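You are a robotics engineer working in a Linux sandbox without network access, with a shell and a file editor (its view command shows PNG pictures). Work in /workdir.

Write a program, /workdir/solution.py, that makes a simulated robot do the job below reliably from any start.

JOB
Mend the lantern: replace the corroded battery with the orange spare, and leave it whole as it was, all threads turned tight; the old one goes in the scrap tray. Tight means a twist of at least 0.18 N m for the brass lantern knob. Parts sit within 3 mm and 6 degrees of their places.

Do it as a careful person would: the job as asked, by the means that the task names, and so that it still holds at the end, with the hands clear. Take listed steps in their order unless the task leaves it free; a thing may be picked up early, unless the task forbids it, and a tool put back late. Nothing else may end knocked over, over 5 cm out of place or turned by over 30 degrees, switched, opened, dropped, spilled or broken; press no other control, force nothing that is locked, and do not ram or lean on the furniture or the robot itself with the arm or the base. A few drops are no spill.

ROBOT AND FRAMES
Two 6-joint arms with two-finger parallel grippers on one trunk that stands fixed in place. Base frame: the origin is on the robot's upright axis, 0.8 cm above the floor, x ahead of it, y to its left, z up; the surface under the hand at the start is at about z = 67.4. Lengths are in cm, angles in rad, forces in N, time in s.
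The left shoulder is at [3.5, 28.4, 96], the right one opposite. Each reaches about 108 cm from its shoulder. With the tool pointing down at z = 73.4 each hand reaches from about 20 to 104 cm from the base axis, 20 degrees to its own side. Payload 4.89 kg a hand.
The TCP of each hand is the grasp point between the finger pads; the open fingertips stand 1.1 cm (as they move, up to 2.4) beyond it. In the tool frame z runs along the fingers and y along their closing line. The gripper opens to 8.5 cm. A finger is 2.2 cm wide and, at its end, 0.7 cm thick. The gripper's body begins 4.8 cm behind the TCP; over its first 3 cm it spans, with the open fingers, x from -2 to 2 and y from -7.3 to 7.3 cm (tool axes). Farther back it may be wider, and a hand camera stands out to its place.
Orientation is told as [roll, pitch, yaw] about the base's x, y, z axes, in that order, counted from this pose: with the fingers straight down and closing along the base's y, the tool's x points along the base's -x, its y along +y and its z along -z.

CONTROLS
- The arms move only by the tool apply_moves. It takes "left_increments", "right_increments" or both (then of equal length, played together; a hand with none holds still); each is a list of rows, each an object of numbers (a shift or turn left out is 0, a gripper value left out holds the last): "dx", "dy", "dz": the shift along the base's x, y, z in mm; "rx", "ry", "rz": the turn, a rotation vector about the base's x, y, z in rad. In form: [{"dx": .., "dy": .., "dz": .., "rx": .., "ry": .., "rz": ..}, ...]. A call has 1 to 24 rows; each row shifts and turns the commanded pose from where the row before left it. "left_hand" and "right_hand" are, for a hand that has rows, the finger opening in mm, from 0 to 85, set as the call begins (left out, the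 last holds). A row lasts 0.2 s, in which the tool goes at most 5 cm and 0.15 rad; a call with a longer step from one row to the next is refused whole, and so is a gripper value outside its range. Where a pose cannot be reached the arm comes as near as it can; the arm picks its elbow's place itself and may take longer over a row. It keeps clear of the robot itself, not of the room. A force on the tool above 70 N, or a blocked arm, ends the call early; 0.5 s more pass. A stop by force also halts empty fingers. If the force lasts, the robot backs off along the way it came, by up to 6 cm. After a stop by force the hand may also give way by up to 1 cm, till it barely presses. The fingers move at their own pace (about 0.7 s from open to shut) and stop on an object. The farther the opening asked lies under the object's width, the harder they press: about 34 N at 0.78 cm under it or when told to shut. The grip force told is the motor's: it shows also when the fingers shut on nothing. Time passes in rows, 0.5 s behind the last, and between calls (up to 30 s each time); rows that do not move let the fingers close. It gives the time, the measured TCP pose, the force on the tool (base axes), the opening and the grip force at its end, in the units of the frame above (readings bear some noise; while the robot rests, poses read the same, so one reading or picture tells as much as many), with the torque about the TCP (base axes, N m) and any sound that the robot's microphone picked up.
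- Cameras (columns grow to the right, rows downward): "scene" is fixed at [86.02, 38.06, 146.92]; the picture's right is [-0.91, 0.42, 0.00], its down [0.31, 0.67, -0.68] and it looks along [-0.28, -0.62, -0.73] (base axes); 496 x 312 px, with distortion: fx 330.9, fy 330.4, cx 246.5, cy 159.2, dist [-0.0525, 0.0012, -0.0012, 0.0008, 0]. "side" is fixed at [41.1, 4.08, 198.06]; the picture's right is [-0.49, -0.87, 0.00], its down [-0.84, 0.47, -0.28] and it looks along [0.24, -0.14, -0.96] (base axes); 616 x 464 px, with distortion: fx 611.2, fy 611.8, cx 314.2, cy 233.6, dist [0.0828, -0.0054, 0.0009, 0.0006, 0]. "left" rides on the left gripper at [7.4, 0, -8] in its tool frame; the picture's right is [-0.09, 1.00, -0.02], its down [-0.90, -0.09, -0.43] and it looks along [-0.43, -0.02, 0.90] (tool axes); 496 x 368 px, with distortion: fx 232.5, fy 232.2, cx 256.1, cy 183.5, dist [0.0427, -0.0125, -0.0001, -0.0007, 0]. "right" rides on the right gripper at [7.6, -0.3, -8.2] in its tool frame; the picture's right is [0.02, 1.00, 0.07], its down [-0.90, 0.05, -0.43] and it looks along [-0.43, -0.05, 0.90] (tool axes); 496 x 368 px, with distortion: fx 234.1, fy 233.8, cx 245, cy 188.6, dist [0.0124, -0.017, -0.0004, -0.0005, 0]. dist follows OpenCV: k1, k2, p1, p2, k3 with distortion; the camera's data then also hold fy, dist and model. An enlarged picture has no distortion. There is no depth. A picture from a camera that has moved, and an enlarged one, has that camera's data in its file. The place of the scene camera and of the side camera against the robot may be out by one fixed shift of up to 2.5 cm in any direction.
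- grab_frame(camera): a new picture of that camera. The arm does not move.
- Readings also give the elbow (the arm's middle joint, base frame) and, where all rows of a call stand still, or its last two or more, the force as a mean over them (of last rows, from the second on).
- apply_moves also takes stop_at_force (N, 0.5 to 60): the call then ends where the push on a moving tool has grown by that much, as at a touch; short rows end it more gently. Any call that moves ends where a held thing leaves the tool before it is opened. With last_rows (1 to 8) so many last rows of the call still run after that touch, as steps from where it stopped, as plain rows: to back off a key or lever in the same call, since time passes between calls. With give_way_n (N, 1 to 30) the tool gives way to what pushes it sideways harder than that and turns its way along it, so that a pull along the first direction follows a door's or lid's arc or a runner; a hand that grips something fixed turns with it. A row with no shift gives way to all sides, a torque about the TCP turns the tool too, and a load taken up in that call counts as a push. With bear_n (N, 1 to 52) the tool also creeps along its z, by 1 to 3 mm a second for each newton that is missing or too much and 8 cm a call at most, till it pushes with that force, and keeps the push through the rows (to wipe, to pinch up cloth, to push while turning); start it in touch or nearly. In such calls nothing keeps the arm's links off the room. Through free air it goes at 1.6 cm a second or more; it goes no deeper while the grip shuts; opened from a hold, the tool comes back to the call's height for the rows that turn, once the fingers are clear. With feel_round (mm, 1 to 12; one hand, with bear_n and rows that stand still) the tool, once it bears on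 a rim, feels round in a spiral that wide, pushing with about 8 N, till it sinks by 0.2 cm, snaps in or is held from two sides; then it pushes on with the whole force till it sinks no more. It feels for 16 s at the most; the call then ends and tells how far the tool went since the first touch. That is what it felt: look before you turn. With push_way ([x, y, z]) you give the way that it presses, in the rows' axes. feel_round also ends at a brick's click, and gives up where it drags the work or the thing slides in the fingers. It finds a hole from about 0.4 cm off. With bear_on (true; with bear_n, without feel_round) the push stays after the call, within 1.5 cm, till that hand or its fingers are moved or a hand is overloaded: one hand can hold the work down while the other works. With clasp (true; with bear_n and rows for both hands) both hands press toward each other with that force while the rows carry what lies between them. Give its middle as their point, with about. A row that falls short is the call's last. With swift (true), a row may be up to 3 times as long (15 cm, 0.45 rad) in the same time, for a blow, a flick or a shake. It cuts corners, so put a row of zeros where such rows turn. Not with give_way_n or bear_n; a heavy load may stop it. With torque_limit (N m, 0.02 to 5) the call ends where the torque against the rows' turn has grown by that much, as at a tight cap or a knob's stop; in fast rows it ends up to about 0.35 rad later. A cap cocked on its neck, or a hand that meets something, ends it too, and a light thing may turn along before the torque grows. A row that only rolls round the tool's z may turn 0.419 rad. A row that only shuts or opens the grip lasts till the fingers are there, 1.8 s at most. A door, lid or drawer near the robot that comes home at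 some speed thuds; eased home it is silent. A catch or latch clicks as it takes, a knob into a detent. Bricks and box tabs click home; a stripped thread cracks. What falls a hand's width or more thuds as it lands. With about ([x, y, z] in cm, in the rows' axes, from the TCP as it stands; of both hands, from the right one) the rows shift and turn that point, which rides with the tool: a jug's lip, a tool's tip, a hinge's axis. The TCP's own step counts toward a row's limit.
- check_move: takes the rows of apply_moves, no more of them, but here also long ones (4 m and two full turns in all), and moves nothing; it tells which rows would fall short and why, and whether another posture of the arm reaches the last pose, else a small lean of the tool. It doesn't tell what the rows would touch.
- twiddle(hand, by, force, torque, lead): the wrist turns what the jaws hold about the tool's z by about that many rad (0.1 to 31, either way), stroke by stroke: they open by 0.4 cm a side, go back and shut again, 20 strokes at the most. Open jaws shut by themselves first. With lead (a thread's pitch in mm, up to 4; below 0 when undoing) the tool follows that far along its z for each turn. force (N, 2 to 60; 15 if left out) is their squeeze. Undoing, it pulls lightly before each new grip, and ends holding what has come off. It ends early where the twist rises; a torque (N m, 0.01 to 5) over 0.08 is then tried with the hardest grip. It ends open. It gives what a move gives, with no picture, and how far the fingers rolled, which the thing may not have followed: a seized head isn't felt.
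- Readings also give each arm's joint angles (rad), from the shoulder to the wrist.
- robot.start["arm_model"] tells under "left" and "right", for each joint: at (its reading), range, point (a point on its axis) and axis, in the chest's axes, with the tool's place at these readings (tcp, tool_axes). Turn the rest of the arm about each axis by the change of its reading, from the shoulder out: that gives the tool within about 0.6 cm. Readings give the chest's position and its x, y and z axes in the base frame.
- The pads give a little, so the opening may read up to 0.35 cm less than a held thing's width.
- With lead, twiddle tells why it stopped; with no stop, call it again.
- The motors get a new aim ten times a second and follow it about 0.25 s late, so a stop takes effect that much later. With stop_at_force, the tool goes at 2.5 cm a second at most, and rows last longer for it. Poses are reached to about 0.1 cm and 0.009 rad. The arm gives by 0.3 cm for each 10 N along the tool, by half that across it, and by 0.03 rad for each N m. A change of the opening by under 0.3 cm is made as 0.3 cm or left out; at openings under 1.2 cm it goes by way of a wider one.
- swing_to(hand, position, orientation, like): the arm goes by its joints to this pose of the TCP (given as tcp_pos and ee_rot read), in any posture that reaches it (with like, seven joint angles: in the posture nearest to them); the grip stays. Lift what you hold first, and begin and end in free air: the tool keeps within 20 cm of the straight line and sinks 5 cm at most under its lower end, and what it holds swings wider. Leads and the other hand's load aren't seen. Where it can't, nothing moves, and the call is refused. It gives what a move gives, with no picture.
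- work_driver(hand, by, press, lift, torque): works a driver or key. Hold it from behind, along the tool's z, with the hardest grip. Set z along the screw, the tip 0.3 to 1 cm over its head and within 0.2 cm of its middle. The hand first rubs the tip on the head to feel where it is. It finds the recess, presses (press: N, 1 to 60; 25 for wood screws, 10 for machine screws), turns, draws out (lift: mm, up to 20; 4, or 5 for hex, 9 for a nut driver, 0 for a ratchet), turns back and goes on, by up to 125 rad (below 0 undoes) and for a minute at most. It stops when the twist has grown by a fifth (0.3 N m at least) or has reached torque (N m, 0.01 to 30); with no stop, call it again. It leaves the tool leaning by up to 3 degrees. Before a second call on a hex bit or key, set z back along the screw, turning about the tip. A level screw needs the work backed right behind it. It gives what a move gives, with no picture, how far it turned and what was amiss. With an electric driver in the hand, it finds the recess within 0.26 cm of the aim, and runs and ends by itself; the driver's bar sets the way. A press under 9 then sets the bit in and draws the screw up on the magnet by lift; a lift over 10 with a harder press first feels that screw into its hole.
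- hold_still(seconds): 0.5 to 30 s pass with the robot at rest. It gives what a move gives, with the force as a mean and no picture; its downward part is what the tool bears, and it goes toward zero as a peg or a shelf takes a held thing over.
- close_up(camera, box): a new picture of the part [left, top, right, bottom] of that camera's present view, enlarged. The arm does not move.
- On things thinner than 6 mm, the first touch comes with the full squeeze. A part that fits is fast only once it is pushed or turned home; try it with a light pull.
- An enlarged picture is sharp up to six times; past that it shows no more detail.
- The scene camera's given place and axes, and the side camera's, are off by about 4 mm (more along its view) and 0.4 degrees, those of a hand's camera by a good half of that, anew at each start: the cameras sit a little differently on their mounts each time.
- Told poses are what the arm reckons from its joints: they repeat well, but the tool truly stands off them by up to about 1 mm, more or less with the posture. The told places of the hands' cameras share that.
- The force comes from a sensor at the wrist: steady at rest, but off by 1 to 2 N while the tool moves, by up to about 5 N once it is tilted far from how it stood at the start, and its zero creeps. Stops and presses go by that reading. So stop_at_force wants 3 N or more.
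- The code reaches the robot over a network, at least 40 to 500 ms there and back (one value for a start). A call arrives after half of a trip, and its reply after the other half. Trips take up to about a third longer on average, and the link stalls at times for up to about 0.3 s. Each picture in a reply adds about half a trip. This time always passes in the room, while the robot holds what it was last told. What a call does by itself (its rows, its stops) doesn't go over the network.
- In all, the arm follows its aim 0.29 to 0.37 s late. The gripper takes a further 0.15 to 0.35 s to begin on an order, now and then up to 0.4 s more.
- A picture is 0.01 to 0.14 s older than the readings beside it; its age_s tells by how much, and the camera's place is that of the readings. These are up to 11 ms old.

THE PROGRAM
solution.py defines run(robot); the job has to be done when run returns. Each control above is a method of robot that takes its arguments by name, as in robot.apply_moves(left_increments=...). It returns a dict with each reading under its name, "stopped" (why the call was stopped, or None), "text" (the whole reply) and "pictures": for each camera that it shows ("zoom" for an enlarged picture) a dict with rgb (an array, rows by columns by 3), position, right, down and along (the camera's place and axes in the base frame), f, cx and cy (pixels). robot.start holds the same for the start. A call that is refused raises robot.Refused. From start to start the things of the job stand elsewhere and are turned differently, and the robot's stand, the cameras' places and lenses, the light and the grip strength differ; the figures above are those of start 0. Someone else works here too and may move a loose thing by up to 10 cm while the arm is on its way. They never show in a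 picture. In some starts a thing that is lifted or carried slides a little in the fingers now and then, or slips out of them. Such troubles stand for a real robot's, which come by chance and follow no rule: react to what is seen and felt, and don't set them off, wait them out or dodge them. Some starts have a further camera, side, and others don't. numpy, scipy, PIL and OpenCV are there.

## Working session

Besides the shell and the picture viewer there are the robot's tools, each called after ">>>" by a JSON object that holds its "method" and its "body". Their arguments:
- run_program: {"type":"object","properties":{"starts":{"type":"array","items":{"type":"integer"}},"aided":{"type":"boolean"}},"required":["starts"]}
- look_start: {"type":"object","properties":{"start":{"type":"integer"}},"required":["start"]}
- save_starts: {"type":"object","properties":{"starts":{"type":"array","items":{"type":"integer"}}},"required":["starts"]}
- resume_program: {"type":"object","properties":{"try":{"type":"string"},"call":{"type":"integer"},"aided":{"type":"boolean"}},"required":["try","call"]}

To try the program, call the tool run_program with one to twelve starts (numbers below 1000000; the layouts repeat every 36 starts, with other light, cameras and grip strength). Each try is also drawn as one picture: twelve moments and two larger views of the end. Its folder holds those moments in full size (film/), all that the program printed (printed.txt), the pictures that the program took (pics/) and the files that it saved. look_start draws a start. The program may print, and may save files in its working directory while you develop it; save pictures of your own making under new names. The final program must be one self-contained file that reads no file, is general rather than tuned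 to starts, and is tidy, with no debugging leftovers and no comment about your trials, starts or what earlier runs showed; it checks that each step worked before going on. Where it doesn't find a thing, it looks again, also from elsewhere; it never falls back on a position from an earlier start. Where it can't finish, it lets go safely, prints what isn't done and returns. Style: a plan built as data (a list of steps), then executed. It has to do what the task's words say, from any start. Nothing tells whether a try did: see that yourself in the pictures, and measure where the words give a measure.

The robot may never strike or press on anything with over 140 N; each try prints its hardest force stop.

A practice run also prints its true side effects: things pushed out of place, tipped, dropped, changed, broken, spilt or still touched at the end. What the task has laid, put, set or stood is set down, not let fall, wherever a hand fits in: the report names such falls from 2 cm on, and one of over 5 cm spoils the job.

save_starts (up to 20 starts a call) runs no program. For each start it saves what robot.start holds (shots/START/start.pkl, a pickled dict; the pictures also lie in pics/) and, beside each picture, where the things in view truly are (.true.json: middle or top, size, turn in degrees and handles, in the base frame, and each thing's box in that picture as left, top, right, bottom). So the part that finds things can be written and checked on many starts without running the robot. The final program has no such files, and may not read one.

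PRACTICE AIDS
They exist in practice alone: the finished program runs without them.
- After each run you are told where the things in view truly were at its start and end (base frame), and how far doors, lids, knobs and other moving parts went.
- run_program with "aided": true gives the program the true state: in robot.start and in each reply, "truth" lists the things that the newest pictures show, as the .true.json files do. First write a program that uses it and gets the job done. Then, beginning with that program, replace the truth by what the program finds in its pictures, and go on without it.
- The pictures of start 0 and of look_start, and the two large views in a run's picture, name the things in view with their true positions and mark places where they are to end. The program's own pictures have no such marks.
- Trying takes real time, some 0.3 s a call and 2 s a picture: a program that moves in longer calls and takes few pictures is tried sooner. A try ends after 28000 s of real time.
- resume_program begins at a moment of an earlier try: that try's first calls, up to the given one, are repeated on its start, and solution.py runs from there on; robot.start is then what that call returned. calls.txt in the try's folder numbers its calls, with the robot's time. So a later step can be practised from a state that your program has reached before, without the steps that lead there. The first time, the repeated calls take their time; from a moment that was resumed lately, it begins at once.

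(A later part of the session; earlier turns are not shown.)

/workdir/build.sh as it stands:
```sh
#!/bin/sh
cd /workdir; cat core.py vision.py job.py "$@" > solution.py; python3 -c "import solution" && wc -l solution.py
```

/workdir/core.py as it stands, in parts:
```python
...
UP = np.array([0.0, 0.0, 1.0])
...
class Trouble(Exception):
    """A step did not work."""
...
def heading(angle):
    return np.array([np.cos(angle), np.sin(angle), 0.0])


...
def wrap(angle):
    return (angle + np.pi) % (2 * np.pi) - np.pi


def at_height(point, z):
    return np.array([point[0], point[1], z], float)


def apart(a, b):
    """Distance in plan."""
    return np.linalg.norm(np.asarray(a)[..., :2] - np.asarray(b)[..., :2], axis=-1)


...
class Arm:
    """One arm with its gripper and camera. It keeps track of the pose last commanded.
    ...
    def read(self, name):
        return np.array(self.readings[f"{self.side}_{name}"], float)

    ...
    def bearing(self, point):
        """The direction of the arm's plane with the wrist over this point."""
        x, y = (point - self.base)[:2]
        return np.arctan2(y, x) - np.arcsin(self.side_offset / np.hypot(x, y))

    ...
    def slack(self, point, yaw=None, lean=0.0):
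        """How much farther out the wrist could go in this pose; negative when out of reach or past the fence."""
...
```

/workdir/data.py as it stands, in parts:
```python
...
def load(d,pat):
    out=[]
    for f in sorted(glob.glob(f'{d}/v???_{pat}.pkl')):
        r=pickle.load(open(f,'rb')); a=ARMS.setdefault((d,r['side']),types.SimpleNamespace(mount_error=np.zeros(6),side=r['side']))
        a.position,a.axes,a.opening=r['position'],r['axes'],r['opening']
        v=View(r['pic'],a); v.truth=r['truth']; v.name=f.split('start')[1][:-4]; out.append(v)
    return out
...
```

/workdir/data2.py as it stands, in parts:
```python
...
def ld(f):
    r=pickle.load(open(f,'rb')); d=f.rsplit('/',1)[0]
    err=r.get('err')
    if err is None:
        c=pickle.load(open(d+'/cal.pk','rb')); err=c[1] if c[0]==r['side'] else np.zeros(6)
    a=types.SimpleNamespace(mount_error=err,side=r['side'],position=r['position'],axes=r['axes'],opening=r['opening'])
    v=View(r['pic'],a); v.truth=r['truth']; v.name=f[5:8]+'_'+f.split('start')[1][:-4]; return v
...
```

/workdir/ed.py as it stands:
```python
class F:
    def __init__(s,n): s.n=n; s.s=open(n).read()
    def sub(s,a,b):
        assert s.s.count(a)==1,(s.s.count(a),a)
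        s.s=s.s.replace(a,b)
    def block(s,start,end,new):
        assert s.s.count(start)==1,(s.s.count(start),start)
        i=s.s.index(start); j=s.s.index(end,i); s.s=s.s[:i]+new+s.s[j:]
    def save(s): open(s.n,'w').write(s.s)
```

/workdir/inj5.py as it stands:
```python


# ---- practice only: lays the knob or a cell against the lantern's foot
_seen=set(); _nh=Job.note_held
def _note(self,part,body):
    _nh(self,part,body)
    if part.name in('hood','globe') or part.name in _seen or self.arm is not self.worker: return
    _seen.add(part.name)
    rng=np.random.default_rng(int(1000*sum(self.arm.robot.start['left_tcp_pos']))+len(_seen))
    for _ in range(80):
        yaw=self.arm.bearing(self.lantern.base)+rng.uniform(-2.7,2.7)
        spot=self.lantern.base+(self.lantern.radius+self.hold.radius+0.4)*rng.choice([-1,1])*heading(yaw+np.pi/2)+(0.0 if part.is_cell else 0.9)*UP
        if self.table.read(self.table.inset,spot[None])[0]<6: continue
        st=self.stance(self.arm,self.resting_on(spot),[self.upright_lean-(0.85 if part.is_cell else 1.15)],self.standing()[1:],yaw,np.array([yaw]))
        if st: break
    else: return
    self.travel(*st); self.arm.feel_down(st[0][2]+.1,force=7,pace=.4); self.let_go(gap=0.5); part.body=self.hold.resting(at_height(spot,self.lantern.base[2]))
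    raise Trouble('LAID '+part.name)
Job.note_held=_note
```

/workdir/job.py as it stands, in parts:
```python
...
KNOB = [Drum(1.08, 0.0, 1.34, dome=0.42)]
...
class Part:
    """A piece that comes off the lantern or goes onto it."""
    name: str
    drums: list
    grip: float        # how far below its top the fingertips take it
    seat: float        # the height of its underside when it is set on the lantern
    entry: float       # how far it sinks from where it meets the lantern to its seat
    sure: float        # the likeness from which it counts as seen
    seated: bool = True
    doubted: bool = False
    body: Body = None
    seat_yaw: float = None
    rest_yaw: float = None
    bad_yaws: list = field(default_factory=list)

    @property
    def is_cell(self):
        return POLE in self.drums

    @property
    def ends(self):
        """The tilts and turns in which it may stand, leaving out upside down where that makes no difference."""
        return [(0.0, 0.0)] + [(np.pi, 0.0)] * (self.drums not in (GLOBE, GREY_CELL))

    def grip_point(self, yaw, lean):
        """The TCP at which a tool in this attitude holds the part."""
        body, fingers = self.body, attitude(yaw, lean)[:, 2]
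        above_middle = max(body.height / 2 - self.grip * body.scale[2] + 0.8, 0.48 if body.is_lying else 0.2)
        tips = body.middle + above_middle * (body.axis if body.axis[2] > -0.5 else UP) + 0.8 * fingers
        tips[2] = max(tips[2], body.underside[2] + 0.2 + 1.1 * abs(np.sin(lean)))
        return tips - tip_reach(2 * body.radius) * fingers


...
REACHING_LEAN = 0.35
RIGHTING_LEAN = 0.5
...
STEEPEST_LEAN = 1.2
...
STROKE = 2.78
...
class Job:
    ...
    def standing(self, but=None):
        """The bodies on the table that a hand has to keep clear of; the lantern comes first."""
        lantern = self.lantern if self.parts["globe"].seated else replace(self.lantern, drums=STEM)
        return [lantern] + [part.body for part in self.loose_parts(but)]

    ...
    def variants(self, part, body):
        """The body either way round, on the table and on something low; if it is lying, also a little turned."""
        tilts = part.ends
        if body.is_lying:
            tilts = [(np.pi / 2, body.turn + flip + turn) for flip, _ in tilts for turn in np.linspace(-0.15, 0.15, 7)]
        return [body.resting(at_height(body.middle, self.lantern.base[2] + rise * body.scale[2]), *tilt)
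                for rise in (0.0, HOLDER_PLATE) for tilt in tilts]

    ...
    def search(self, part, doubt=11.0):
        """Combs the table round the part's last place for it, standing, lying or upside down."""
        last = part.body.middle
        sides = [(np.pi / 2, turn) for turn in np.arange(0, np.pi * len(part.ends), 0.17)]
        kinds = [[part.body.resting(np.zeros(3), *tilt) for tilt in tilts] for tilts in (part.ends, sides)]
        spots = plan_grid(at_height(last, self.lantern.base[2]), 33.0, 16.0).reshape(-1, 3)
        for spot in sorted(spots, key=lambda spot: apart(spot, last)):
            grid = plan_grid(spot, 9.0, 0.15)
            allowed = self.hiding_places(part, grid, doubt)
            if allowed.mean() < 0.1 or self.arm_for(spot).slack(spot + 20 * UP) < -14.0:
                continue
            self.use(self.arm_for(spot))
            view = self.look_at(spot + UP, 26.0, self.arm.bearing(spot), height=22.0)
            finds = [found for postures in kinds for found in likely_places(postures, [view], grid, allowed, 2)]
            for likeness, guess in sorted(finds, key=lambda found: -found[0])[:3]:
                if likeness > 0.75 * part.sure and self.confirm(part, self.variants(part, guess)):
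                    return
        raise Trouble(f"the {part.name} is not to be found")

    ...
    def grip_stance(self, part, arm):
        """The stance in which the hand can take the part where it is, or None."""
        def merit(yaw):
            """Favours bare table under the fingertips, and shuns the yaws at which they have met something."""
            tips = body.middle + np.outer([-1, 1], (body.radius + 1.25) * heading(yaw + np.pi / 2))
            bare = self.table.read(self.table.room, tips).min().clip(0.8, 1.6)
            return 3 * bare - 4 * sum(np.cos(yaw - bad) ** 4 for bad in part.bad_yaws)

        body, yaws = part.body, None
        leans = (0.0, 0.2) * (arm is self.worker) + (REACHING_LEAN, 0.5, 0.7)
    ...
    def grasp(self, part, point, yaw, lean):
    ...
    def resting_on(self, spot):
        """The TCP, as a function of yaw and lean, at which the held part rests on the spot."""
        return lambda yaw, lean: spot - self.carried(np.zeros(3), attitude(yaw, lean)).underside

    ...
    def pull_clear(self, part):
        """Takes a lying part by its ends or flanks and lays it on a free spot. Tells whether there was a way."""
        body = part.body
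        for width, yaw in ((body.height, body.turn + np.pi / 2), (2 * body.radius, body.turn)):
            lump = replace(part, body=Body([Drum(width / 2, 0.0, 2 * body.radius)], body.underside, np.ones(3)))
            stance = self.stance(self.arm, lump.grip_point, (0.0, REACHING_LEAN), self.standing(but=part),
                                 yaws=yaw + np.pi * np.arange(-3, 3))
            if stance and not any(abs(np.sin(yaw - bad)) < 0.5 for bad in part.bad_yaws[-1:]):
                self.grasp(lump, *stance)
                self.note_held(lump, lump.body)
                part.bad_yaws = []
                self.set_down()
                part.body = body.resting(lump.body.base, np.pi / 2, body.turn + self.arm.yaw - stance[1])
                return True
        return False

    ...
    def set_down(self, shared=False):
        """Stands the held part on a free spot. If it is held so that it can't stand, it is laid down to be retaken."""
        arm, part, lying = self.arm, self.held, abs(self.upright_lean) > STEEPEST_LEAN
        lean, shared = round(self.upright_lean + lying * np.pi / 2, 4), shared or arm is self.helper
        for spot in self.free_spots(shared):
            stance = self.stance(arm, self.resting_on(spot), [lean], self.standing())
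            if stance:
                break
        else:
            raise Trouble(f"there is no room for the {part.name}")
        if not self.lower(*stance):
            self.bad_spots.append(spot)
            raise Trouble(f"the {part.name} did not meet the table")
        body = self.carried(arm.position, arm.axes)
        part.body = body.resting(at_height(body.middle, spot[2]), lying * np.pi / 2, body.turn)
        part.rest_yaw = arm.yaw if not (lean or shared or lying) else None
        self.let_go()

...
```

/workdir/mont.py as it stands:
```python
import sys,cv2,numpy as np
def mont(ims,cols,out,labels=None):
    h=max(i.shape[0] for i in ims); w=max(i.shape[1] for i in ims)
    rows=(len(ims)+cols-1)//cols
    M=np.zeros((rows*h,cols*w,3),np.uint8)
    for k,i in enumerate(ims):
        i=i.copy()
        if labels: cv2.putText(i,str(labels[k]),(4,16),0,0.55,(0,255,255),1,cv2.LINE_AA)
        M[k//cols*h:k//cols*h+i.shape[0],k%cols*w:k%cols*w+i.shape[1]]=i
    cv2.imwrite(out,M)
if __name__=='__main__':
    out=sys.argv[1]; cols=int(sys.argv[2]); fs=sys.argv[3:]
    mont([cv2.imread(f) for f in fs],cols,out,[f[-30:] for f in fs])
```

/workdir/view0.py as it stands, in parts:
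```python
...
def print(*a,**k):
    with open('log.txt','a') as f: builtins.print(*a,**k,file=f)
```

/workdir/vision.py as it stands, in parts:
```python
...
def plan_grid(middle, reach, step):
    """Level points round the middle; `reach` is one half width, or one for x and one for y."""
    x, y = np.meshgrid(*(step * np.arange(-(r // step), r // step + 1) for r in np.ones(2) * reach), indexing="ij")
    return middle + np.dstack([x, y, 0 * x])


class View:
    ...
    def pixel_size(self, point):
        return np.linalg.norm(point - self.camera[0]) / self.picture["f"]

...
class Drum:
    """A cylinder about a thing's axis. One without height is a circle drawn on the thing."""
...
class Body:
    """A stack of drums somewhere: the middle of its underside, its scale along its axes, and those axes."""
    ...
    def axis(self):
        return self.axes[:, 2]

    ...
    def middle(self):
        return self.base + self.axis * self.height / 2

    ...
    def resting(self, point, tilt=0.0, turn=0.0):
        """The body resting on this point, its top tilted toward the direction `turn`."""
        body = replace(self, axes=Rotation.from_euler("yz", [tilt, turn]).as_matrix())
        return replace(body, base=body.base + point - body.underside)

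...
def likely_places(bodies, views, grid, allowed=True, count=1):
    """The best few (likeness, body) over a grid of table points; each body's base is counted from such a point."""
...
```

```bash
cd /workdir && python3 - <<'E'
from ed import F
f=F('job.py')
f.block('''        body = part.body
        for width, yaw in ((body.height''','''                self.grasp(lump, *stance)''','''        body, bearing = part.body, self.arm.bearing(part.body.middle)
        for width, yaw in ((body.height, body.turn + np.pi / 2), (2 * body.radius, body.turn)):
            lump = replace(part, body=Body([Drum(width / 2, 0.0, 2 * body.radius)], body.underside, np.ones(3)))
            rolls = wrap(yaw - bearing + np.array([0.0, np.pi])).clip(-STROKE, STROKE)
            stance = self.stance(self.arm, lump.grip_point, (0.0, REACHING_LEAN, -RIGHTING_LEAN),
                                 self.standing(but=part), yaws=bearing + rolls)
            if stance and not any(abs(np.sin(yaw - bad)) < 0.5 for bad in part.bad_yaws[-1:]):
''')
f.sub("    doubted: bool = False\n","    doubted: bool = False\n    vain_searches: int = 0\n")
f.sub('''        last = part.body.middle
        sides''','''        last, roll = part.body.middle, (0.0, 1.5, -1.5)[part.vain_searches % 3]
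        sides''')
f.sub("26.0, self.arm.bearing(spot), height=22.0)","26.0, self.arm.bearing(spot) + roll, height=22.0)")
f.sub('''        raise Trouble(f"the {part.name} is not to be found")''','''        part.vain_searches += 1
        raise Trouble(f"the {part.name} is not to be found")''')
f.save()
E
./build.sh dev.py inj5.py; python3 - <<'E'
import pickle,numpy as np,sys
sys.path.insert(0,'/workdir')
exec(open('/workdir/core.py').read())
class R: start=pickle.load(open('/workdir/shots/0/start.pkl','rb'))
r=Arm(R,'right',dict(R.start)); l=Arm(R,'left',dict(R.start))
print(r.slack(np.array([81.2,-23.8,81.5]),1.93,-1.15), r.slack(np.array([81.2,-23.8,81.5]),-1.5,-1.15), l.slack(np.array([72.9,6,80.8]),-2.28,-1.15), l.slack(np.array([72.9,6,80.8]),-2.28,-.7))
E
```

```text
1646 solution.py
-inf 14.413739504843619 -inf 18.553973810115217
```

>>> {"method": "run_program", "body": {"starts": [61,65,165,59,62,66], "aided": true}}

```text
start 61: the program ran to its end; ended at 1342 s after 536 calls; force stops 0; side effects: none; picture: runs/039_start61/film.png
truly, at the start (base frame, cm): cast lantern foot middle [87.3, -23.3, 72.1], turned -34.0 degrees; clear lantern globe middle [87.3, -23.3, 71.4], turned -34.0 degrees; solar lantern hood middle [87.3, -23.3, 75.1], turned -34.0 degrees; orange spare middle [93.1, -4.0, 70.3], turned -64.0 degrees; brass lantern knob middle [87.3, -23.3, 76.9], turned 118.0 degrees; corroded battery middle [86.3, -22.7, 71.7], turned -34.0 degrees; scrap top [79.7, -41.8, 67.3], turned -92.0 degrees; scrap tray middle [79.7, -41.8, 68.0], turned -92.0 degrees; spare cell holder middle [93.9, -2.0, 68.2], turned -63.0 degrees
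truly, at the end (base frame, cm): cast lantern foot middle [87.4, -23.6, 72.1], turned -35.0 degrees; clear lantern globe middle [87.4, -23.6, 71.4], turned -34.0 degrees; solar lantern hood middle [87.4, -23.6, 75.0], turned -38.0 degrees; orange spare middle [86.4, -22.9, 71.7], turned -135.0 degrees; brass lantern knob middle [87.4, -23.6, 76.9], turned 106.0 degrees; corroded battery middle [80.1, -42.0, 68.0], turned -125.0 degrees; scrap top [79.9, -42.0, 67.3], turned -93.0 degrees
truly, parts that move: tachometer button slides from 0 (shut) to 2 (open) mm: -0 at the start, -0 to -0 on the way, -0 at the end; light meter power button slides from 0 (shut) to 2 (open) mm: -0 at the start, -0 to -0 on the way, -0 at the end; copper pickup ring turns from -20 (shut) to 20 (open) degrees: -1.1 at the start, -1.1 to -1.1 on the way, -1.1 at the end; tester jaw slides from 9 (shut) to 0 (open) mm: 0 at the start, 0 to 0 on the way, 0 at the end
Trouble: LAID knob
Trouble: LAID old battery
Trouble: LAID spare
Trouble: stopped in row 1 (right hand): the held thing left the tool; the commanded pose is now the measured one
Trouble: stopped in row 6 (right hand): the held thing left the tool; the commanded pose is now the measured one
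The knob is tightened to 0.35 N m.
The lantern is mended.

start 65: the program ran to its end; ended at 1800 s after 875 calls; force stops 0; side effects: none; picture: runs/039_start65/film.png
truly, at the start (base frame, cm): cast lantern foot middle [78.4, 3.5, 71.6], turned -103.0 degrees; clear lantern globe middle [78.4, 3.5, 70.9], turned -103.0 degrees; solar lantern hood middle [78.4, 3.5, 74.5], turned -103.0 degrees; orange spare middle [84.3, 22.4, 69.8], turned 168.0 degrees; brass lantern knob middle [78.4, 3.5, 76.5], turned 75.0 degrees; corroded battery middle [78.7, 4.7, 71.2], turned -103.0 degrees; scrap top [81.5, -12.1, 66.9], turned -135.0 degrees; scrap tray middle [81.5, -12.1, 67.6], turned -135.0 degrees; battery tester middle [92.3, -29.5, 67.7], turned -71.0 degrees
truly, at the end (base frame, cm): cast lantern foot middle [78.5, 3.4, 71.6], turned -100.0 degrees; clear lantern globe middle [78.5, 3.4, 70.9], turned -100.0 degrees; solar lantern hood middle [78.5, 3.4, 74.5], turned -100.0 degrees; orange spare middle [84.3, 22.4, 69.8], turned 168.0 degrees; brass lantern knob middle [85.6, 11.5, 67.5], turned -165.0 degrees; corroded battery middle [78.7, 4.5, 71.2], turned -100.0 degrees; scrap top [81.5, -12.1, 66.9], turned -135.0 degrees
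truly, parts that move: tachometer button slides from 0 (shut) to 2 (open) mm: -0 at the start, -0 to -0 on the way, -0 at the end; pickup leads turns from -4 (shut) to 30 (open) degrees: -0.1 at the start, -0.1 to -0.1 on the way, -0.1 at the end; copper pickup ring turns from -20 (shut) to 20 (open) degrees: -0.5 at the start, -0.5 to -0.5 on the way, -0.5 at the end; light meter power button slides from 0 (shut) to 2 (open) mm: -0 at the start, -0 to -0 on the way, -0 at the end; flashlight button slides from 0 (shut) to 2 (open) mm: -0 at the start, -0 to -0 on the way, -0 at the end; tester jaw slides from 9 (shut) to 0 (open) mm: 0 at the start, 0 to 0 on the way, 0 at the end; green board lead turns from 0 (shut) to 40 (open) degrees: 8 at the start, 8 to 8 on the way, 8 at the end
Trouble: LAID knob
Trouble: the knob is not to be found
Trouble: the knob does not come into the hand
Trouble: the knob does not come into the hand
Trouble: the knob does not come into the hand
Not done: put the knob aside; put the hood aside; put the globe aside; lay the old battery in the scrap tray; put the spare in; put the globe back; put the hood back; set the knob on the rod; screw the knob tight; stand the lantern where it was; look the work over; take the hands away.

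start 165: the program ran to its end; ended at 1289 s after 468 calls; force stops 0; side effects: none; picture: runs/039_start165/film.png
truly, at the start (base frame, cm): cast lantern foot middle [79.9, -6.6, 74.0], turned -42.0 degrees; clear lantern globe middle [79.9, -6.6, 73.3], turned -42.0 degrees; solar lantern hood middle [79.9, -6.6, 77.1], turned -42.0 degrees; orange spare middle [59.1, 10.3, 72.1], turned -136.0 degrees; brass lantern knob middle [79.9, -6.6, 79.2], turned 74.0 degrees; corroded battery middle [79.0, -5.7, 73.6], turned -42.0 degrees; scrap top [98.4, -8.4, 68.9], turned -40.0 degrees; spare cell holder middle [57.7, 11.3, 69.8], turned -37.0 degrees; light meter power button middle [65.0, 28.7, 70.6], slid to -0.0 (shut 0.0, open 0.2); flashlight button middle [49.3, 36.9, 71.5], slid to -0.0 (shut 0.0, open 0.2); light meter middle [63.9, 31.6, 70.0], turned 21.0 degrees; red flashlight middle [49.0, 35.5, 70.2], turned 76.0 degrees
truly, at the end (base frame, cm): cast lantern foot middle [79.8, -6.7, 74.0], turned -44.0 degrees; clear lantern globe middle [79.9, -6.7, 73.2], turned -44.0 degrees; solar lantern hood middle [79.9, -6.7, 77.1], turned -44.0 degrees; orange spare middle [79.0, -5.9, 73.6], turned 10.0 degrees; brass lantern knob middle [79.8, -6.7, 79.0], turned -112.0 degrees; corroded battery middle [99.2, -8.7, 69.6], turned 1.0 degrees; scrap top [98.4, -8.4, 68.9], turned -40.0 degrees; flashlight button middle [49.3, 36.9, 71.5], slid to -0.0 (shut 0.0, open 0.2); red flashlight middle [49.0, 35.5, 70.2], turned 76.0 degrees; log pad middle [42.4, 47.1, 68.9], turned -27.0 degrees; light meter middle [63.9, 31.6, 70.0], turned 21.0 degrees; light meter power button middle [65.0, 28.7, 70.6], slid to -0.0 (shut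 0.0, open 0.2); brass compass middle [62.4, 45.5, 69.1], turned -35.0 degrees; blue lens cloth middle [50.5, 61.6, 68.6], its own corners [[40.9, 59.1, 68.6], [52.4, 52.8, 68.9], [59.5, 63.7, 68.6], [48.0, 70.1, 68.8]], 100% lying open; spare cell holder middle [57.7, 11.4, 69.8], turned -37.0 degrees
truly, parts that move: light meter power button slides from 0 (shut) to 2 (open) mm: -0 at the start, -0 to -0 on the way, -0 at the end; flashlight button slides from 0 (shut) to 2 (open) mm: -0 at the start, -0 to -0 on the way, -0 at the end; tachometer button slides from 0 (shut) to 2 (open) mm: -0 at the start, -0 to -0 on the way, -0 at the end; copper pickup ring turns from -20 (shut) to 20 (open) degrees: -1.9 at the start, -1.9 to -1.9 on the way, -1.9 at the end; pickup leads turns from -4 (shut) to 30 (open) degrees: -0.7 at the start, -0.7 to -0.7 on the way, -0.7 at the end; tester jaw slides from 9 (shut) to 0 (open) mm: 0 at the start, 0 to 0 on the way, 0 at the end
Trouble: LAID knob
Trouble: LAID old battery
Trouble: the fingers missed the old battery
Trouble: LAID spare
Trouble: the fingers missed the spare
The knob is tightened to 0.33 N m.
The lantern is mended.

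start 59: the program ran to its end; ended at 1360 s after 643 calls; force stops 0; side effects: none; picture: runs/039_start59/film.png
truly, at the start (base frame, cm): cast lantern foot middle [72.2, 5.4, 70.2], turned -81.0 degrees; clear lantern globe middle [72.2, 5.4, 69.5], turned -81.0 degrees; solar lantern hood middle [72.2, 5.4, 73.1], turned -81.0 degrees; orange spare middle [74.1, 30.1, 68.4], turned 154.0 degrees; brass lantern knob middle [72.2, 5.4, 75.1], turned 121.0 degrees; corroded battery middle [72.0, 6.6, 69.8], turned -81.0 degrees; scrap top [80.5, -16.1, 65.4], turned -90.0 degrees; spare cell holder middle [71.9, 30.4, 66.2], turned -54.0 degrees; light meter power button middle [83.6, 40.7, 67.1], slid to -0.0 (shut 0.0, open 0.2); scrap tray middle [80.5, -16.1, 66.2], turned -90.0 degrees; light meter middle [86.7, 41.0, 66.5], turned -85.0 degrees
truly, at the end (base frame, cm): cast lantern foot middle [72.1, 5.5, 70.2], turned -85.0 degrees; clear lantern globe middle [72.1, 5.5, 69.5], turned -86.0 degrees; solar lantern hood middle [72.1, 5.5, 73.1], turned -84.0 degrees; orange spare middle [72.0, 6.7, 69.8], turned -31.0 degrees; brass lantern knob middle [72.1, 5.5, 74.9], turned -35.0 degrees; corroded battery middle [79.4, -16.4, 66.1], turned 43.0 degrees; scrap top [80.5, -16.0, 65.4], turned -90.0 degrees; spare cell holder middle [72.5, 30.3, 66.2], turned -55.0 degrees
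truly, parts that move: light meter power button slides from 0 (shut) to 2 (open) mm: -0 at the start, -0 to -0 on the way, -0 at the end; tachometer button slides from 0 (shut) to 2 (open) mm: -0 at the start, -0 to -0 on the way, -0 at the end; copper pickup ring turns from -20 (shut) to 20 (open) degrees: -0.3 at the start, -0.3 to -0.3 on the way, -0.3 at the end; tester jaw slides from 8 (shut) to 0 (open) mm: 0 at the start, 0 to 0 on the way, 0 at the end
Trouble: LAID knob
Trouble: the fingers missed the knob
Trouble: LAID old battery
Trouble: LAID spare
Trouble: stopped in row 16 (left hand): the held thing left the tool; the commanded pose is now the measured one
Trouble: the fingers missed the spare
The knob is tightened to 0.35 N m.
The lantern is mended.

start 62: the program ran to its end; ended at 1203 s after 494 calls; force stops 0; side effects: gl old on the floor; gl old was dropped, not set down; picture: runs/039_start62/film.png
truly, at the start (base frame, cm): cast lantern foot middle [87.3, 24.1, 71.4], turned -59.0 degrees; clear lantern globe middle [87.3, 24.1, 70.7], turned -59.0 degrees; solar lantern hood middle [87.3, 24.1, 74.2], turned -59.0 degrees; orange spare middle [86.1, 37.9, 69.7], turned -140.0 degrees; brass lantern knob middle [87.3, 24.1, 76.1], turned -73.0 degrees; corroded battery middle [86.6, 25.1, 71.0], turned -59.0 degrees; scrap top [89.3, -8.4, 66.8], turned -119.0 degrees; spare cell holder middle [86.0, 39.6, 67.6], turned -88.0 degrees
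truly, at the end (base frame, cm): cast lantern foot middle [87.3, 24.2, 71.4], turned -59.0 degrees; clear lantern globe middle [84.1, 6.2, 69.5], turned -71.0 degrees; solar lantern hood middle [90.8, 13.7, 67.4], turned -142.0 degrees; orange spare middle [86.1, 37.9, 69.7], turned -140.0 degrees; brass lantern knob middle [79.5, 31.8, 67.3], turned -104.0 degrees; corroded battery middle [48.0, 30.2, 0.2], turned -115.0 degrees; scrap top [89.3, -8.4, 66.8], turned -119.0 degrees
truly, parts that move: light meter power button slides from 0 (shut) to 2 (open) mm: -0 at the start, -0 to -0 on the way, -0 at the end; copper pickup ring turns from -20 (shut) to 20 (open) degrees: -2.9 at the start, -2.9 to -2.9 on the way, -2.9 at the end; pickup leads turns from -4 (shut) to 30 (open) degrees: -1.3 at the start, -1.3 to -1.3 on the way, -1.3 at the end; toy robot body turns from -16 (shut) to 16 (open) degrees: -0 at the start, -0 to -0 on the way, -0 at the end; tachometer button slides from 0 (shut) to 2 (open) mm: -0 at the start, -0 to -0 on the way, -0 at the end; tester jaw slides from 8 (shut) to 0 (open) mm: 0 at the start, 0 to 0 on the way, 0 at the end; flashlight button slides from 0 (shut) to 2 (open) mm: -0 at the start, -0 to -0 on the way, -0 at the end; green board lead turns from 0 (shut) to 40 (open) degrees: 8 at the start, 8 to 8 on the way, 8 at the end
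Trouble: LAID knob
Trouble: stopped in row 11 (left hand): the held thing left the tool; the commanded pose is now the measured one
Trouble: stopped in row 4 (left hand): the held thing left the tool; the commanded pose is now the measured one
Trouble: LAID old battery
Trouble: stopped in row 9 (left hand): the held thing left the tool; the commanded pose is now the measured one
Trouble: the fingers missed the old battery
Trouble: the old battery cannot be got at
Not done: lay the old battery in the scrap tray; put the spare in; put the globe back; put the hood back; set the knob on the rod; screw the knob tight; stand the lantern where it was; look the work over; take the hands away.

start 66: the program ran to its end; ended at 1189 s after 612 calls; force stops 0; side effects: none; picture: runs/039_start66/film.png
truly, at the start (base frame, cm): cast lantern foot middle [86.5, -8.3, 73.5], turned -105.0 degrees; clear lantern globe middle [86.5, -8.3, 72.8], turned -105.0 degrees; solar lantern hood middle [86.5, -8.3, 76.4], turned -105.0 degrees; orange spare middle [93.3, 12.2, 71.8], turned 105.0 degrees; brass lantern knob middle [86.5, -8.3, 78.3], turned 173.0 degrees; corroded battery middle [86.8, -7.1, 73.1], turned -105.0 degrees; scrap top [89.0, -29.0, 68.8], turned -127.0 degrees
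truly, at the end (base frame, cm): cast lantern foot middle [86.6, -8.3, 73.5], turned -105.0 degrees; clear lantern globe middle [86.6, -8.3, 72.8], turned -105.0 degrees; solar lantern hood middle [86.6, -8.3, 76.4], turned -105.0 degrees; orange spare middle [93.3, 12.2, 71.8], turned 105.0 degrees; brass lantern knob middle [92.5, -8.9, 69.6], turned -7.0 degrees; corroded battery middle [86.9, -7.1, 73.1], turned -105.0 degrees; scrap top [89.0, -29.0, 68.8], turned -127.0 degrees
truly, parts that move: light meter power button slides from 0 (shut) to 2 (open) mm: -0 at the start, -0 to -0 on the way, -0 at the end; copper pickup ring turns from -20 (shut) to 20 (open) degrees: -1.9 at the start, -1.9 to -1.9 on the way, -1.9 at the end; tester jaw slides from 9 (shut) to 0 (open) mm: 0 at the start, 0 to 0 on the way, 0 at the end; tachometer button slides from 0 (shut) to 2 (open) mm: -0 at the start, -0 to -0 on the way, -0 at the end; pickup leads turns from -4 (shut) to 30 (open) degrees: -0.7 at the start, -0.7 to -0.7 on the way, -0.7 at the end; flashlight button slides from 0 (shut) to 2 (open) mm: -0 at the start, -0 to -0 on the way, -0 at the end
Trouble: LAID knob
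Trouble: the knob is not to be found
Trouble: the knob is not to be found
Trouble: the knob cannot be got at
Trouble: the knob cannot be got at
Not done: put the knob aside; put the hood aside; put the globe aside; lay the old battery in the scrap tray; put the spare in; put the globe back; put the hood back; set the knob on the rod; screw the knob tight; stand the lantern where it was; look the work over; take the hands away.
```

```bash
cd /workdir; grep -n "FOUND\|> grasp\|HOLD\|> lower\|pull_clear\|!! take" runs/039_start65/log.txt | cut -c1-130 | head -48; echo; grep -n "FOUND\|> grasp\|HOLD\|> lower\|pull_clear\|!! take\|LAID" runs/039_start66/log.txt | cut -c1-130 | head -20; echo;  grep -n "FOUND\|> grasp\|HOLD\|> lower\|pull_clear\|!! take\|LAID" runs/039_start62/log.txt | cut -c1-130 | tail -32
```

```text
75: FOUND [84.27 22.3  69.94] [0. 0. 1.] true [84.3, 22.4, 69.8] 0
117: HOLD B[-0.11 -0.    2.67][ 0.  0. -1.] -0.0
514:  !! take the knob is not to be found
561:   FOUND [73.72  7.   67.6 ] [0.52 0.85 0.  ] true [73.8, 7.1, 67.6] 90
562:  > pull_clear knob
563:   > grasp knob [73.72  7.   69.61] -0.55 0.00
570:   HOLD B[-0.02  0.    3.1 ][ 0.  0. -1.] -0.0
572:    > lower [85.48 11.5  69.64] -0.07 0.00
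582:  < pull_clear = True
603:  FOUND [85.6 11.5 67.6] [0.07 1.   0.  ] true [85.6, 11.6, 67.5] 90
605:  > grasp knob [85.63 11.98 69.19] -1.64 0.00
618:  HOLD B[-1.34 -0.    1.58][ 1.  0. -0.] -1.570796
620:   > lower [85.38 12.   69.18] -1.33 0.00
650:  FOUND [85.56 11.52 67.6 ] [-0.25  0.97  0.  ] true [85.6, 11.6, 67.5] 90
652:  > grasp knob [85.45 11.99 69.19] -1.32 0.00
661:  HOLD B[-1.27  0.    1.56][ 1.  0. -0.] -1.570796
663:   > lower [85.39 11.94 69.17] -1.33 0.00
691:  FOUND [85.49 11.5  67.6 ] [-0.25  0.97  0.  ] true [85.5, 11.6, 67.5] 90
693:  > grasp knob [85.37 11.97 69.19] -1.32 0.00
705:  HOLD B[-1.29  0.    1.52][ 1. -0. -0.] -1.570796
707:   > lower [85.39 11.96 69.12] -1.33 0.00
734:  FOUND [85.49 11.52 67.6 ] [-0.25  0.97  0.  ] true [85.5, 11.6, 67.5] 90
736:  > grasp knob [85.37 11.98 69.19] -1.32 0.00
746:  HOLD B[-1.31 -0.    1.54][ 1. -0. -0.] -1.570796
748:   > lower [85.38 11.98 69.14] -1.33 0.00
776:  FOUND [85.55 11.48 67.6 ] [-0.25  0.97  0.  ] true [85.6, 11.6, 67.5] 90
778:  > grasp knob [85.42 11.94 69.19] -1.32 0.00
792:  HOLD B[-1.34 -0.    1.54][ 1. -0. -0.] -1.570796
794:   > lower [85.38 12.   69.14] -1.33 0.00
824:  FOUND [85.53 11.45 67.6 ] [-0.25  0.97  0.  ] true [85.6, 11.6, 67.5] 90
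826:  > grasp knob [85.41 11.92 69.19] -1.32 0.00
835:  HOLD B[-1.27 -0.    1.63][ 1.  0. -0.] -1.570796
837:   > lower [85.39 11.93 69.23] -1.33 0.00
849:  !! take the knob does not come into the hand
871:  FOUND [85.57 11.44 67.6 ] [-0.25  0.97  0.  ] true [85.6, 11.5, 67.5] 90
873:  > grasp knob [85.45 11.91 69.19] -1.32 0.00
883:  HOLD B[-1.28 -0.    1.56][ 1.  0. -0.] -1.570796
885:   > lower [85.39 11.95 69.16] -1.33 0.00
911:  FOUND [85.59 11.51 67.6 ] [-0.25  0.97  0.  ] true [85.6, 11.6, 67.5] 90
913:  > grasp knob [85.47 11.97 69.19] -1.32 0.00
925:  HOLD B[-1.24 -0.    1.63][ 1.  0. -0.] -1.570796
927:   > lower [85.4  11.91 69.23] -1.33 0.00
953:  FOUND [85.56 11.45 67.6 ] [-0.25  0.97  0.  ] true [85.6, 11.6, 67.5] 90
955:  > grasp knob [85.44 11.92 69.19] -1.32 0.00
966:  HOLD B[-1.27 -0.    1.59][ 1. -0. -0.] -1.570796
968:   > lower [85.39 11.93 69.19] -1.33 0.00
998:  FOUND [85.58 11.45 67.6 ] [-0.25  0.97  0.  ] true [85.6, 11.6, 67.5] 90
1000:  > grasp knob [85.46 11.91 69.19] -1.32 0.00

64: FOUND [93.29 12.18 71.83] [0. 0. 1.] true [93.3, 12.2, 71.8] 0
106: HOLD B[-0.01  0.    2.64][ 0.  0. -1.] -0.0
113: !! unscrew LAID knob
523:  !! take the knob is not to be found
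941:  !! take the knob is not to be found
988:   FOUND [92.47 -8.92 69.58] [-0.12 -0.99  0.  ] true [92.5, -8.9, 69.6] 90
989:  > pull_clear knob
990:  < pull_clear = False
991:  !! take the knob cannot be got at
1003:  FOUND [92.48 -8.9  69.58] [-0.12 -0.99  0.  ] true [92.5, -8.9, 69.6] 90
1004:  > pull_clear knob
1005:  < pull_clear = False
1006:  !! take the knob cannot be got at

399:  > grasp hood [84.17  5.79 70.33] 1.83 0.00
406:  HOLD B[-1.46 -0.    1.21][ 1. -0. -0.] -1.570796
408:   > lower [90.28 13.98 70.3 ] -0.45 0.00
433:  FOUND [90.5  13.31 69.09] [-0.9   0.43  0.  ] true [90.5, 13.3, 69.1] 90
435:  > grasp hood [89.48 13.8  70.18] -0.45 0.50
445:  HOLD B[-1.26  0.    1.93][ 0.88  0.   -0.48] -1.070796
447:   > lower [77.46 19.43 68.48] -1.37 -1.07
468:  FOUND [77.46 20.3  67.39] [0. 0. 1.] true [77.5, 20.3, 67.4] 0
470:  > grasp hood [77.46 20.3  69.16] -0.11 0.00
480:  HOLD B[ 0.13 -0.    2.75][ 0.  0. -1.] -0.0
482:  > lower [90.87 13.71 69.2 ] -0.31 0.00
500:  > grasp globe [87.24 24.2  73.61] -0.05 0.00
506:  HOLD B[ 0.05 -0.    5.97][ 0.  0. -1.] -0.0
508:  > lower [84.05  6.24 72.42] -0.27 0.00
529:  > grasp old battery [86.61 25.27 73.49] -1.02 0.00
536:  HOLD B[-0.02  0.    4.67][ 0.  0. -1.] -0.0
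542:  !! take LAID old battery
543: !! scrap LAID old battery
582:   FOUND [81.64 24.58 67.09] [0.04 1.   0.  ] true [81.7, 24.6, 67.1] 90
584:  > grasp old battery [81.71 26.28 69.28] -1.61 0.50
592:  HOLD B[-1.98 -0.    4.4 ][ 0.88  0.   -0.48] -1.070796
594:   > lower [77.67 23.38 70.29] 1.43 -1.07
599:  !! take stopped in row 9 (left hand): the held thing left the tool; the commanded pose is now the measured one
827:   FOUND [102.53 -12.66  68.16] [-0.8  0.6  0. ] true [48.0, 30.2, 0.2] 90
828:  > pull_clear old battery
829:   > grasp old battery [102.13 -13.19  70.17] -2.21 -0.50
841:   !! pull_clear the fingers missed the old battery
842:  !! take the fingers missed the old battery
864:  FOUND [103.07 -12.7   68.16] [-0.8  0.6  0. ] true [48.0, 30.2, 0.2] 90
865:  > pull_clear old battery
866:  < pull_clear = False
867:  !! take the old battery cannot be got at
```

```bash
cd /workdir && python3 - <<'E'
from ed import F
f=F('job.py')
f.sub('''        arm, part, lying = self.arm, self.held, abs(self.upright_lean) > STEEPEST_LEAN
''','''        def merit(yaw):
            """Favours laying the part so that a leaning hand can retake it."""
            return 5.0 * bool(lying and self.stance(arm, lambda *tilt: spot + 3.0 * UP - heading(yaw),
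                                                    [RIGHTING_LEAN + 0.1], self.standing(), yaws=np.array([yaw])))

        arm, part, lying = self.arm, self.held, abs(self.upright_lean) > STEEPEST_LEAN
''')
f.sub("stance = self.stance(arm, self.resting_on(spot), [lean], self.standing())","stance = self.stance(arm, self.resting_on(spot), [lean], self.standing(), merit=merit)")
f.save()
E
cat data2.py | head -30; for r in 039_start65 039_start66 039_start61 039_start59; do echo $r; grep -n -A14 "> search knob" runs/$r/log.txt | grep "search\|likely" | cut -c1-100 | head -15; grep LANTERN runs/$r/log.txt | tail -1; ls runs/$r/v*search* | head -1; done
```

```text
import pickle,glob,types,re,numpy as np,cv2,time
exec(open('core.py').read()+open('vision.py').read()+open('job.py').read())
from mont import mont
from data import N,tbase,tscale,bright,draw
def ld(f):
    r=pickle.load(open(f,'rb')); d=f.rsplit('/',1)[0]
    err=r.get('err')
    if err is None:
        c=pickle.load(open(d+'/cal.pk','rb')); err=c[1] if c[0]==r['side'] else np.zeros(6)
    a=types.SimpleNamespace(mount_error=err,side=r['side'],position=r['position'],axes=r['axes'],opening=r['opening'])
    v=View(r['pic'],a); v.truth=r['truth']; v.name=f[5:8]+'_'+f.split('start')[1][:-4]; return v
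def crop(v,p,half,out=300,bodies=()):
    px=v.project(p); h=half/v.pixel_size(p); sc=out/2/h
    im=bright(v); M=np.array([[sc,0,out/2-sc*px[0]],[0,sc,out/2-sc*px[1]]])
    im=cv2.warpAffine(im,M,(out,out),flags=cv2.INTER_CUBIC)
    for b,c in zip(bodies,((0,255,0),(255,0,255),(255,255,0))):
        for q in b.trace(v,*b.outline(v))[0]: cv2.circle(im,tuple(int(x) for x in np.rint((M[:,:2]@q+M[:,2])*16)),12,c,-1,cv2.LINE_AA,4)
    return im
039_start65
145:  > search knob
147-   likely (0.31,B[73.97  7.15 68.18][ 0.  0. -1.])
148-   likely (0.31,B[81.47 -0.65 68.18][ 0.  0. -1.])
149-   likely (0.36,B[74.76  6.95 67.6 ][-0.97  0.25  0.  ])
150-   likely (0.36,B[80.98 -0.29 67.6 ][ 0.78 -0.62  0.  ])
154-    likely (0.29,B[74.31  6.69 67.6 ][-0.92  0.39  0.  ])
155-    likely (0.29,B[74.22  6.73 67.6 ][-0.94  0.34  0.  ])
156-    likely (0.29,B[74.24  6.77 67.6 ][-0.95  0.3   0.  ])
157-    likely (0.24,B[74.28  6.77 67.6 ][-0.97  0.25  0.  ])
158-    likely (0.22,B[74.46  6.75 67.6 ][-0.98  0.2   0.  ])
159-    likely (0.26,B[73.21  7.13 67.6 ][ 0.92 -0.39  0.  ])
532:  > search knob
534-   likely (0.38,B[73.67  7.   66.54])
535-   likely (0.31,B[80.42  7.3  68.18][ 0.  0. -1.])
536-   likely (0.40,B[73.24  6.3  67.6 ][0.52 0.85 0.  ])
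LANTERN B[78.42  3.39 66.54] [0.983 0.983 0.931] [-0.146 -0.046 -0.311  0.     0.004 -0.008] table 66.60
runs/039_start65/v025_search-kno.pkl
039_start66
126:  > search knob
128-   likely (0.31,B[86.36 -5.68 68.48])
129-   likely (0.29,B[90.56 -6.88 70.09][ 0.  0. -1.])
130-   likely (0.35,B[90.81 -8.28 69.58][-0.13  0.99  0.  ])
131-   likely (0.32,B[88.   -5.49 69.58][-0.72  0.69  0.  ])
539:  > search knob
541-   likely (0.36,B[92.51 -8.83 68.48])
542-   likely (0.35,B[87.71 -5.98 70.09][ 0.  0. -1.])
543-   likely (0.36,B[87.13 -3.95 69.58][ 0.53 -0.85  0.  ])
544-   likely (0.36,B[92.72 -8.9  69.58][-1.    0.08  0.  ])
552-    likely (0.20,B[92.66 -9.6  69.58][-0.97  0.23  0.  ])
553-    likely (0.23,B[92.77 -9.04 69.58][-0.98  0.18  0.  ])
957:  > search knob
959-   likely (0.35,B[ 83.66 -10.03  68.48])
960-   likely (0.30,B[ 86.96 -13.03  70.09][ 0.  0. -1.])
LANTERN B[86.54 -8.36 68.48] [1.026 1.026 0.918] [ 0.029 -0.035 -0.27   0.004 -0.003 -0.002] table 68.20
runs/039_start66/v025_search-kno.pkl
039_start61
143:  > search knob
145-   likely (0.43,B[ 82.23 -26.89  68.7 ][ 0.  0. -1.])
146-   likely (0.24,B[ 72.63 -26.74  67.05])
147-   likely (0.31,B[ 72.72 -21.65  68.11][ 0.99 -0.16  0.  ])
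148-   likely (0.31,B[ 88.36 -29.19  68.11][0.21 0.98 0.  ])
152-    likely (0.38,B[ 82.2  -26.62  67.05])
153-    likely (0.60,B[ 82.23 -26.82  68.7 ][ 0.  0. -1.])
154-    likely (0.33,B[ 82.2  -26.62  68.18])
155-    likely (0.24,B[ 82.23 -26.82  69.83][ 0.  0. -1.])
LANTERN B[ 87.32 -23.39  67.05] [0.975 0.975 0.936] [0.122 0.1   0.328 0.004 0.001 0.006] table 67.00
runs/039_start61/v025_search-kno.pkl
039_start59
140:  > search knob
146-   likely (0.52,B[77.99  8.06 66.65][ 0.  0. -1.])
147-   likely (0.27,B[69.89  4.16 65.  ])
148-   likely (0.34,B[78.66  8.14 66.1 ][-1.   -0.09  0.  ])
149-   likely (0.32,B[73.02 10.11 66.1 ][0.21 0.98 0.  ])
205:  > search knob
210-   likely (0.46,B[83.21  1.75 66.65][ 0.  0. -1.])
211-   likely (0.31,B[70.01  3.55 65.  ])
212-   likely (0.33,B[76.6   6.67 66.1 ][-0.72 -0.69  0.  ])
213-   likely (0.31,B[84.3   1.39 66.1 ][-0.97  0.25  0.  ])
LANTERN B[72.09  5.42 65.  ] [1.016 1.016 0.937] [ 0.104  0.049 -0.611 -0.    -0.    -0.001] table 64.90
runs/039_start59/v025_search-kno.pkl
```

```bash
cd /workdir && cat > t_k.py <<'E'
from data2 import *
import sys
from multiprocessing import Pool
cv2.setNumThreads(1)
def one(a):
    d,f1,f2,mid,z,sc=a
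    vs=[ld(f1),ld(f2)]; b=Body(KNOB,np.zeros(3),sc)
    tilts=[(0,0),(np.pi,0)]+[(np.pi/2,t) for t in np.arange(0,2*np.pi,.13)]
    shifts=plan_grid(np.zeros(3),1.5,1.5*vs[0].pixel_size(mid)); t0=time.time()
    s,b=max((next(likely_places([b.resting(at_height(mid,z+r*sc[2]),*t)],vs,shifts)) for r in(0,1.2) for t in tilts),key=lambda f:f[0]-.04*(f[1].axis[2]<-.5))
    t=vs[1].truth['brass lantern knob']
    return d[5:],round(float(s),2),round(float(apart(b.middle,t['centre'])),1),round(float(b.middle[2]-t['centre'][2]),1),int(np.degrees(np.arccos(b.axis[2]))),t['tilt'],round(time.time()-t0,1)
jobs=[]
for d in ['runs/039_start65','runs/039_start66','runs/039_start61','runs/039_start59','runs/039_start165','runs/039_start62','runs/034_start59']:
    L=open(d+'/log.txt').read()
    m=re.findall(r'LANTERN B\[(.*?)\] \[(.*?)\]',L)[-1]; z=float(m[0].split()[2]); sc=np.array(m[1].split(),float)
    cs=re.findall(r'> confirm knob \(B\[(.*?)\](?:\[(.*?)\])?',L)
    fs=sorted(glob.glob(d+'/v*confirm-kno.pkl'))
    if len(fs)!=2*len(cs): print('skip',d); continue
    for i,(p,ax) in list(enumerate(cs))[:36]:
        mid=np.array(p.split(),float)+(np.array(ax.split(),float) if ax else UP)*.82
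        jobs.append((d,fs[2*i],fs[2*i+1],mid,z,sc))
with Pool() as p: R=p.map(one,jobs)
print(len(R),'false top',sorted([r[1] for r in R if r[2]>1])[-12:],'time',R[0][-1])
for r in R:
    if r[2]<=1: print(r[:6],end=' ')
E
timeout 560 python3 t_k.py; nproc
```

```text
134 false top [0.27, 0.28, 0.28, 0.28, 0.28, 0.28, 0.28, 0.29, 0.31, 0.31, 0.32, 0.32] time 6.8
('039_start65', 0.46, 0.1, 0.0, 90, 90) ('039_start65', 0.51, 0.1, 0.0, 90, 90) ('039_start65', 0.5, 0.1, 0.0, 90, 90) ('039_start65', 0.47, 0.1, 0.0, 90, 90) ('039_start65', 0.51, 0.1, 0.0, 90, 90) ('039_start65', 0.47, 0.1, 0.1, 90, 90) ('039_start65', 0.51, 0.1, 0.1, 89, 90) ('039_start65', 0.5, 0.1, 0.1, 89, 90) ('039_start66', 0.48, 0.0, -0.0, 90, 90) ('039_start66', 0.27, 0.5, -0.0, 89, 90) ('039_start66', 0.49, 0.0, -0.0, 90, 90) ('039_start66', 0.48, 0.0, -0.0, 90, 90) ('039_start61', 0.61, 0.0, 0.1, 180, 180) ('039_start61', 0.45, 0.1, 0.1, 89, 90) ('039_start61', 0.44, 0.0, 0.1, 89, 90) ('039_start61', 0.5, 0.1, 0.1, 0, 0) ('039_start61', 0.48, 0.1, 0.1, 0, 0) ('039_start59', 0.57, 0.1, -0.1, 180, 180) ('039_start59', 0.48, 0.1, -0.1, 180, 180) ('039_start59', 0.43, 0.1, -0.0, 89, 90) ('039_start59', 0.48, 0.0, -0.0, 90, 90) ('039_start59', 0.41, 0.0, -0.0, 90, 90) ('039_start59', 0.45, 0.1, -0.1, 0, 0) ('039_start59', 0.44, 0.1, -0.1, 0, 0) ('039_start165', 0.47, 0.1, -0.1, 180, 180) ('039_start165', 0.36, 0.0, -0.1, 89, 90) ('039_start165', 0.44, 0.1, -0.1, 0, 0) ('039_start165', 0.43, 0.1, -0.1, 0, 0) ('039_start62', 0.54, 0.0, -0.1, 180, 180) ('039_start62', 0.43, 0.1, -0.1, 89, 90) ('039_start62', 0.47, 0.1, 0.0, 90, 90) ('039_start62', 0.52, 0.0, -0.1, 0, 0) ('039_start62', 0.52, 0.1, -0.1, 0, 0) ('034_start59', 0.36, 0.1, -0.1, 89, 90) ('034_start59', 0.34, 0.1, -0.1, 89, 90) ('034_start59', 0.38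, 0.1, -0.1, 89, 90) ('034_start59', 0.35, 0.1, 0.0, 89, 90) ('034_start59', 0.48, 0.0, -0.1, 180, 180) 2
```

```bash
cd /workdir && python3 - <<'E'
from ed import F
f=F('job.py')
f.sub('''    def grip_point(self, yaw, lean):''','''    @property
    def sides(self):
        """The tilts and turns in which it may lie."""
        return [(np.pi / 2, turn) for turn in np.arange(0, np.pi * len(self.ends), 0.17)]

    def grip_point(self, yaw, lean):''')
f.sub('''        """The body either way round, on the table and on something low; if it is lying, also a little turned."""
        tilts = part.ends
        if body.is_lying:
''','''        """The postures that a rough sighting of the body leaves open, on the table and on something low."""
        tilts = part.ends
        if part.drums == KNOB:
            tilts = part.ends + part.sides
        elif body.is_lying:
''')
f.sub('''        sides = [(np.pi / 2, turn) for turn in np.arange(0, np.pi * len(part.ends), 0.17)]
''','')
f.sub("for tilts in (part.ends, sides)]","for tilts in (part.ends, part.sides)]")
f.save()
E
./build.sh && awk 'length>120' solution.py; ./build.sh dev.py inj5.py
```

```text
1570 solution.py
1657 solution.py
```

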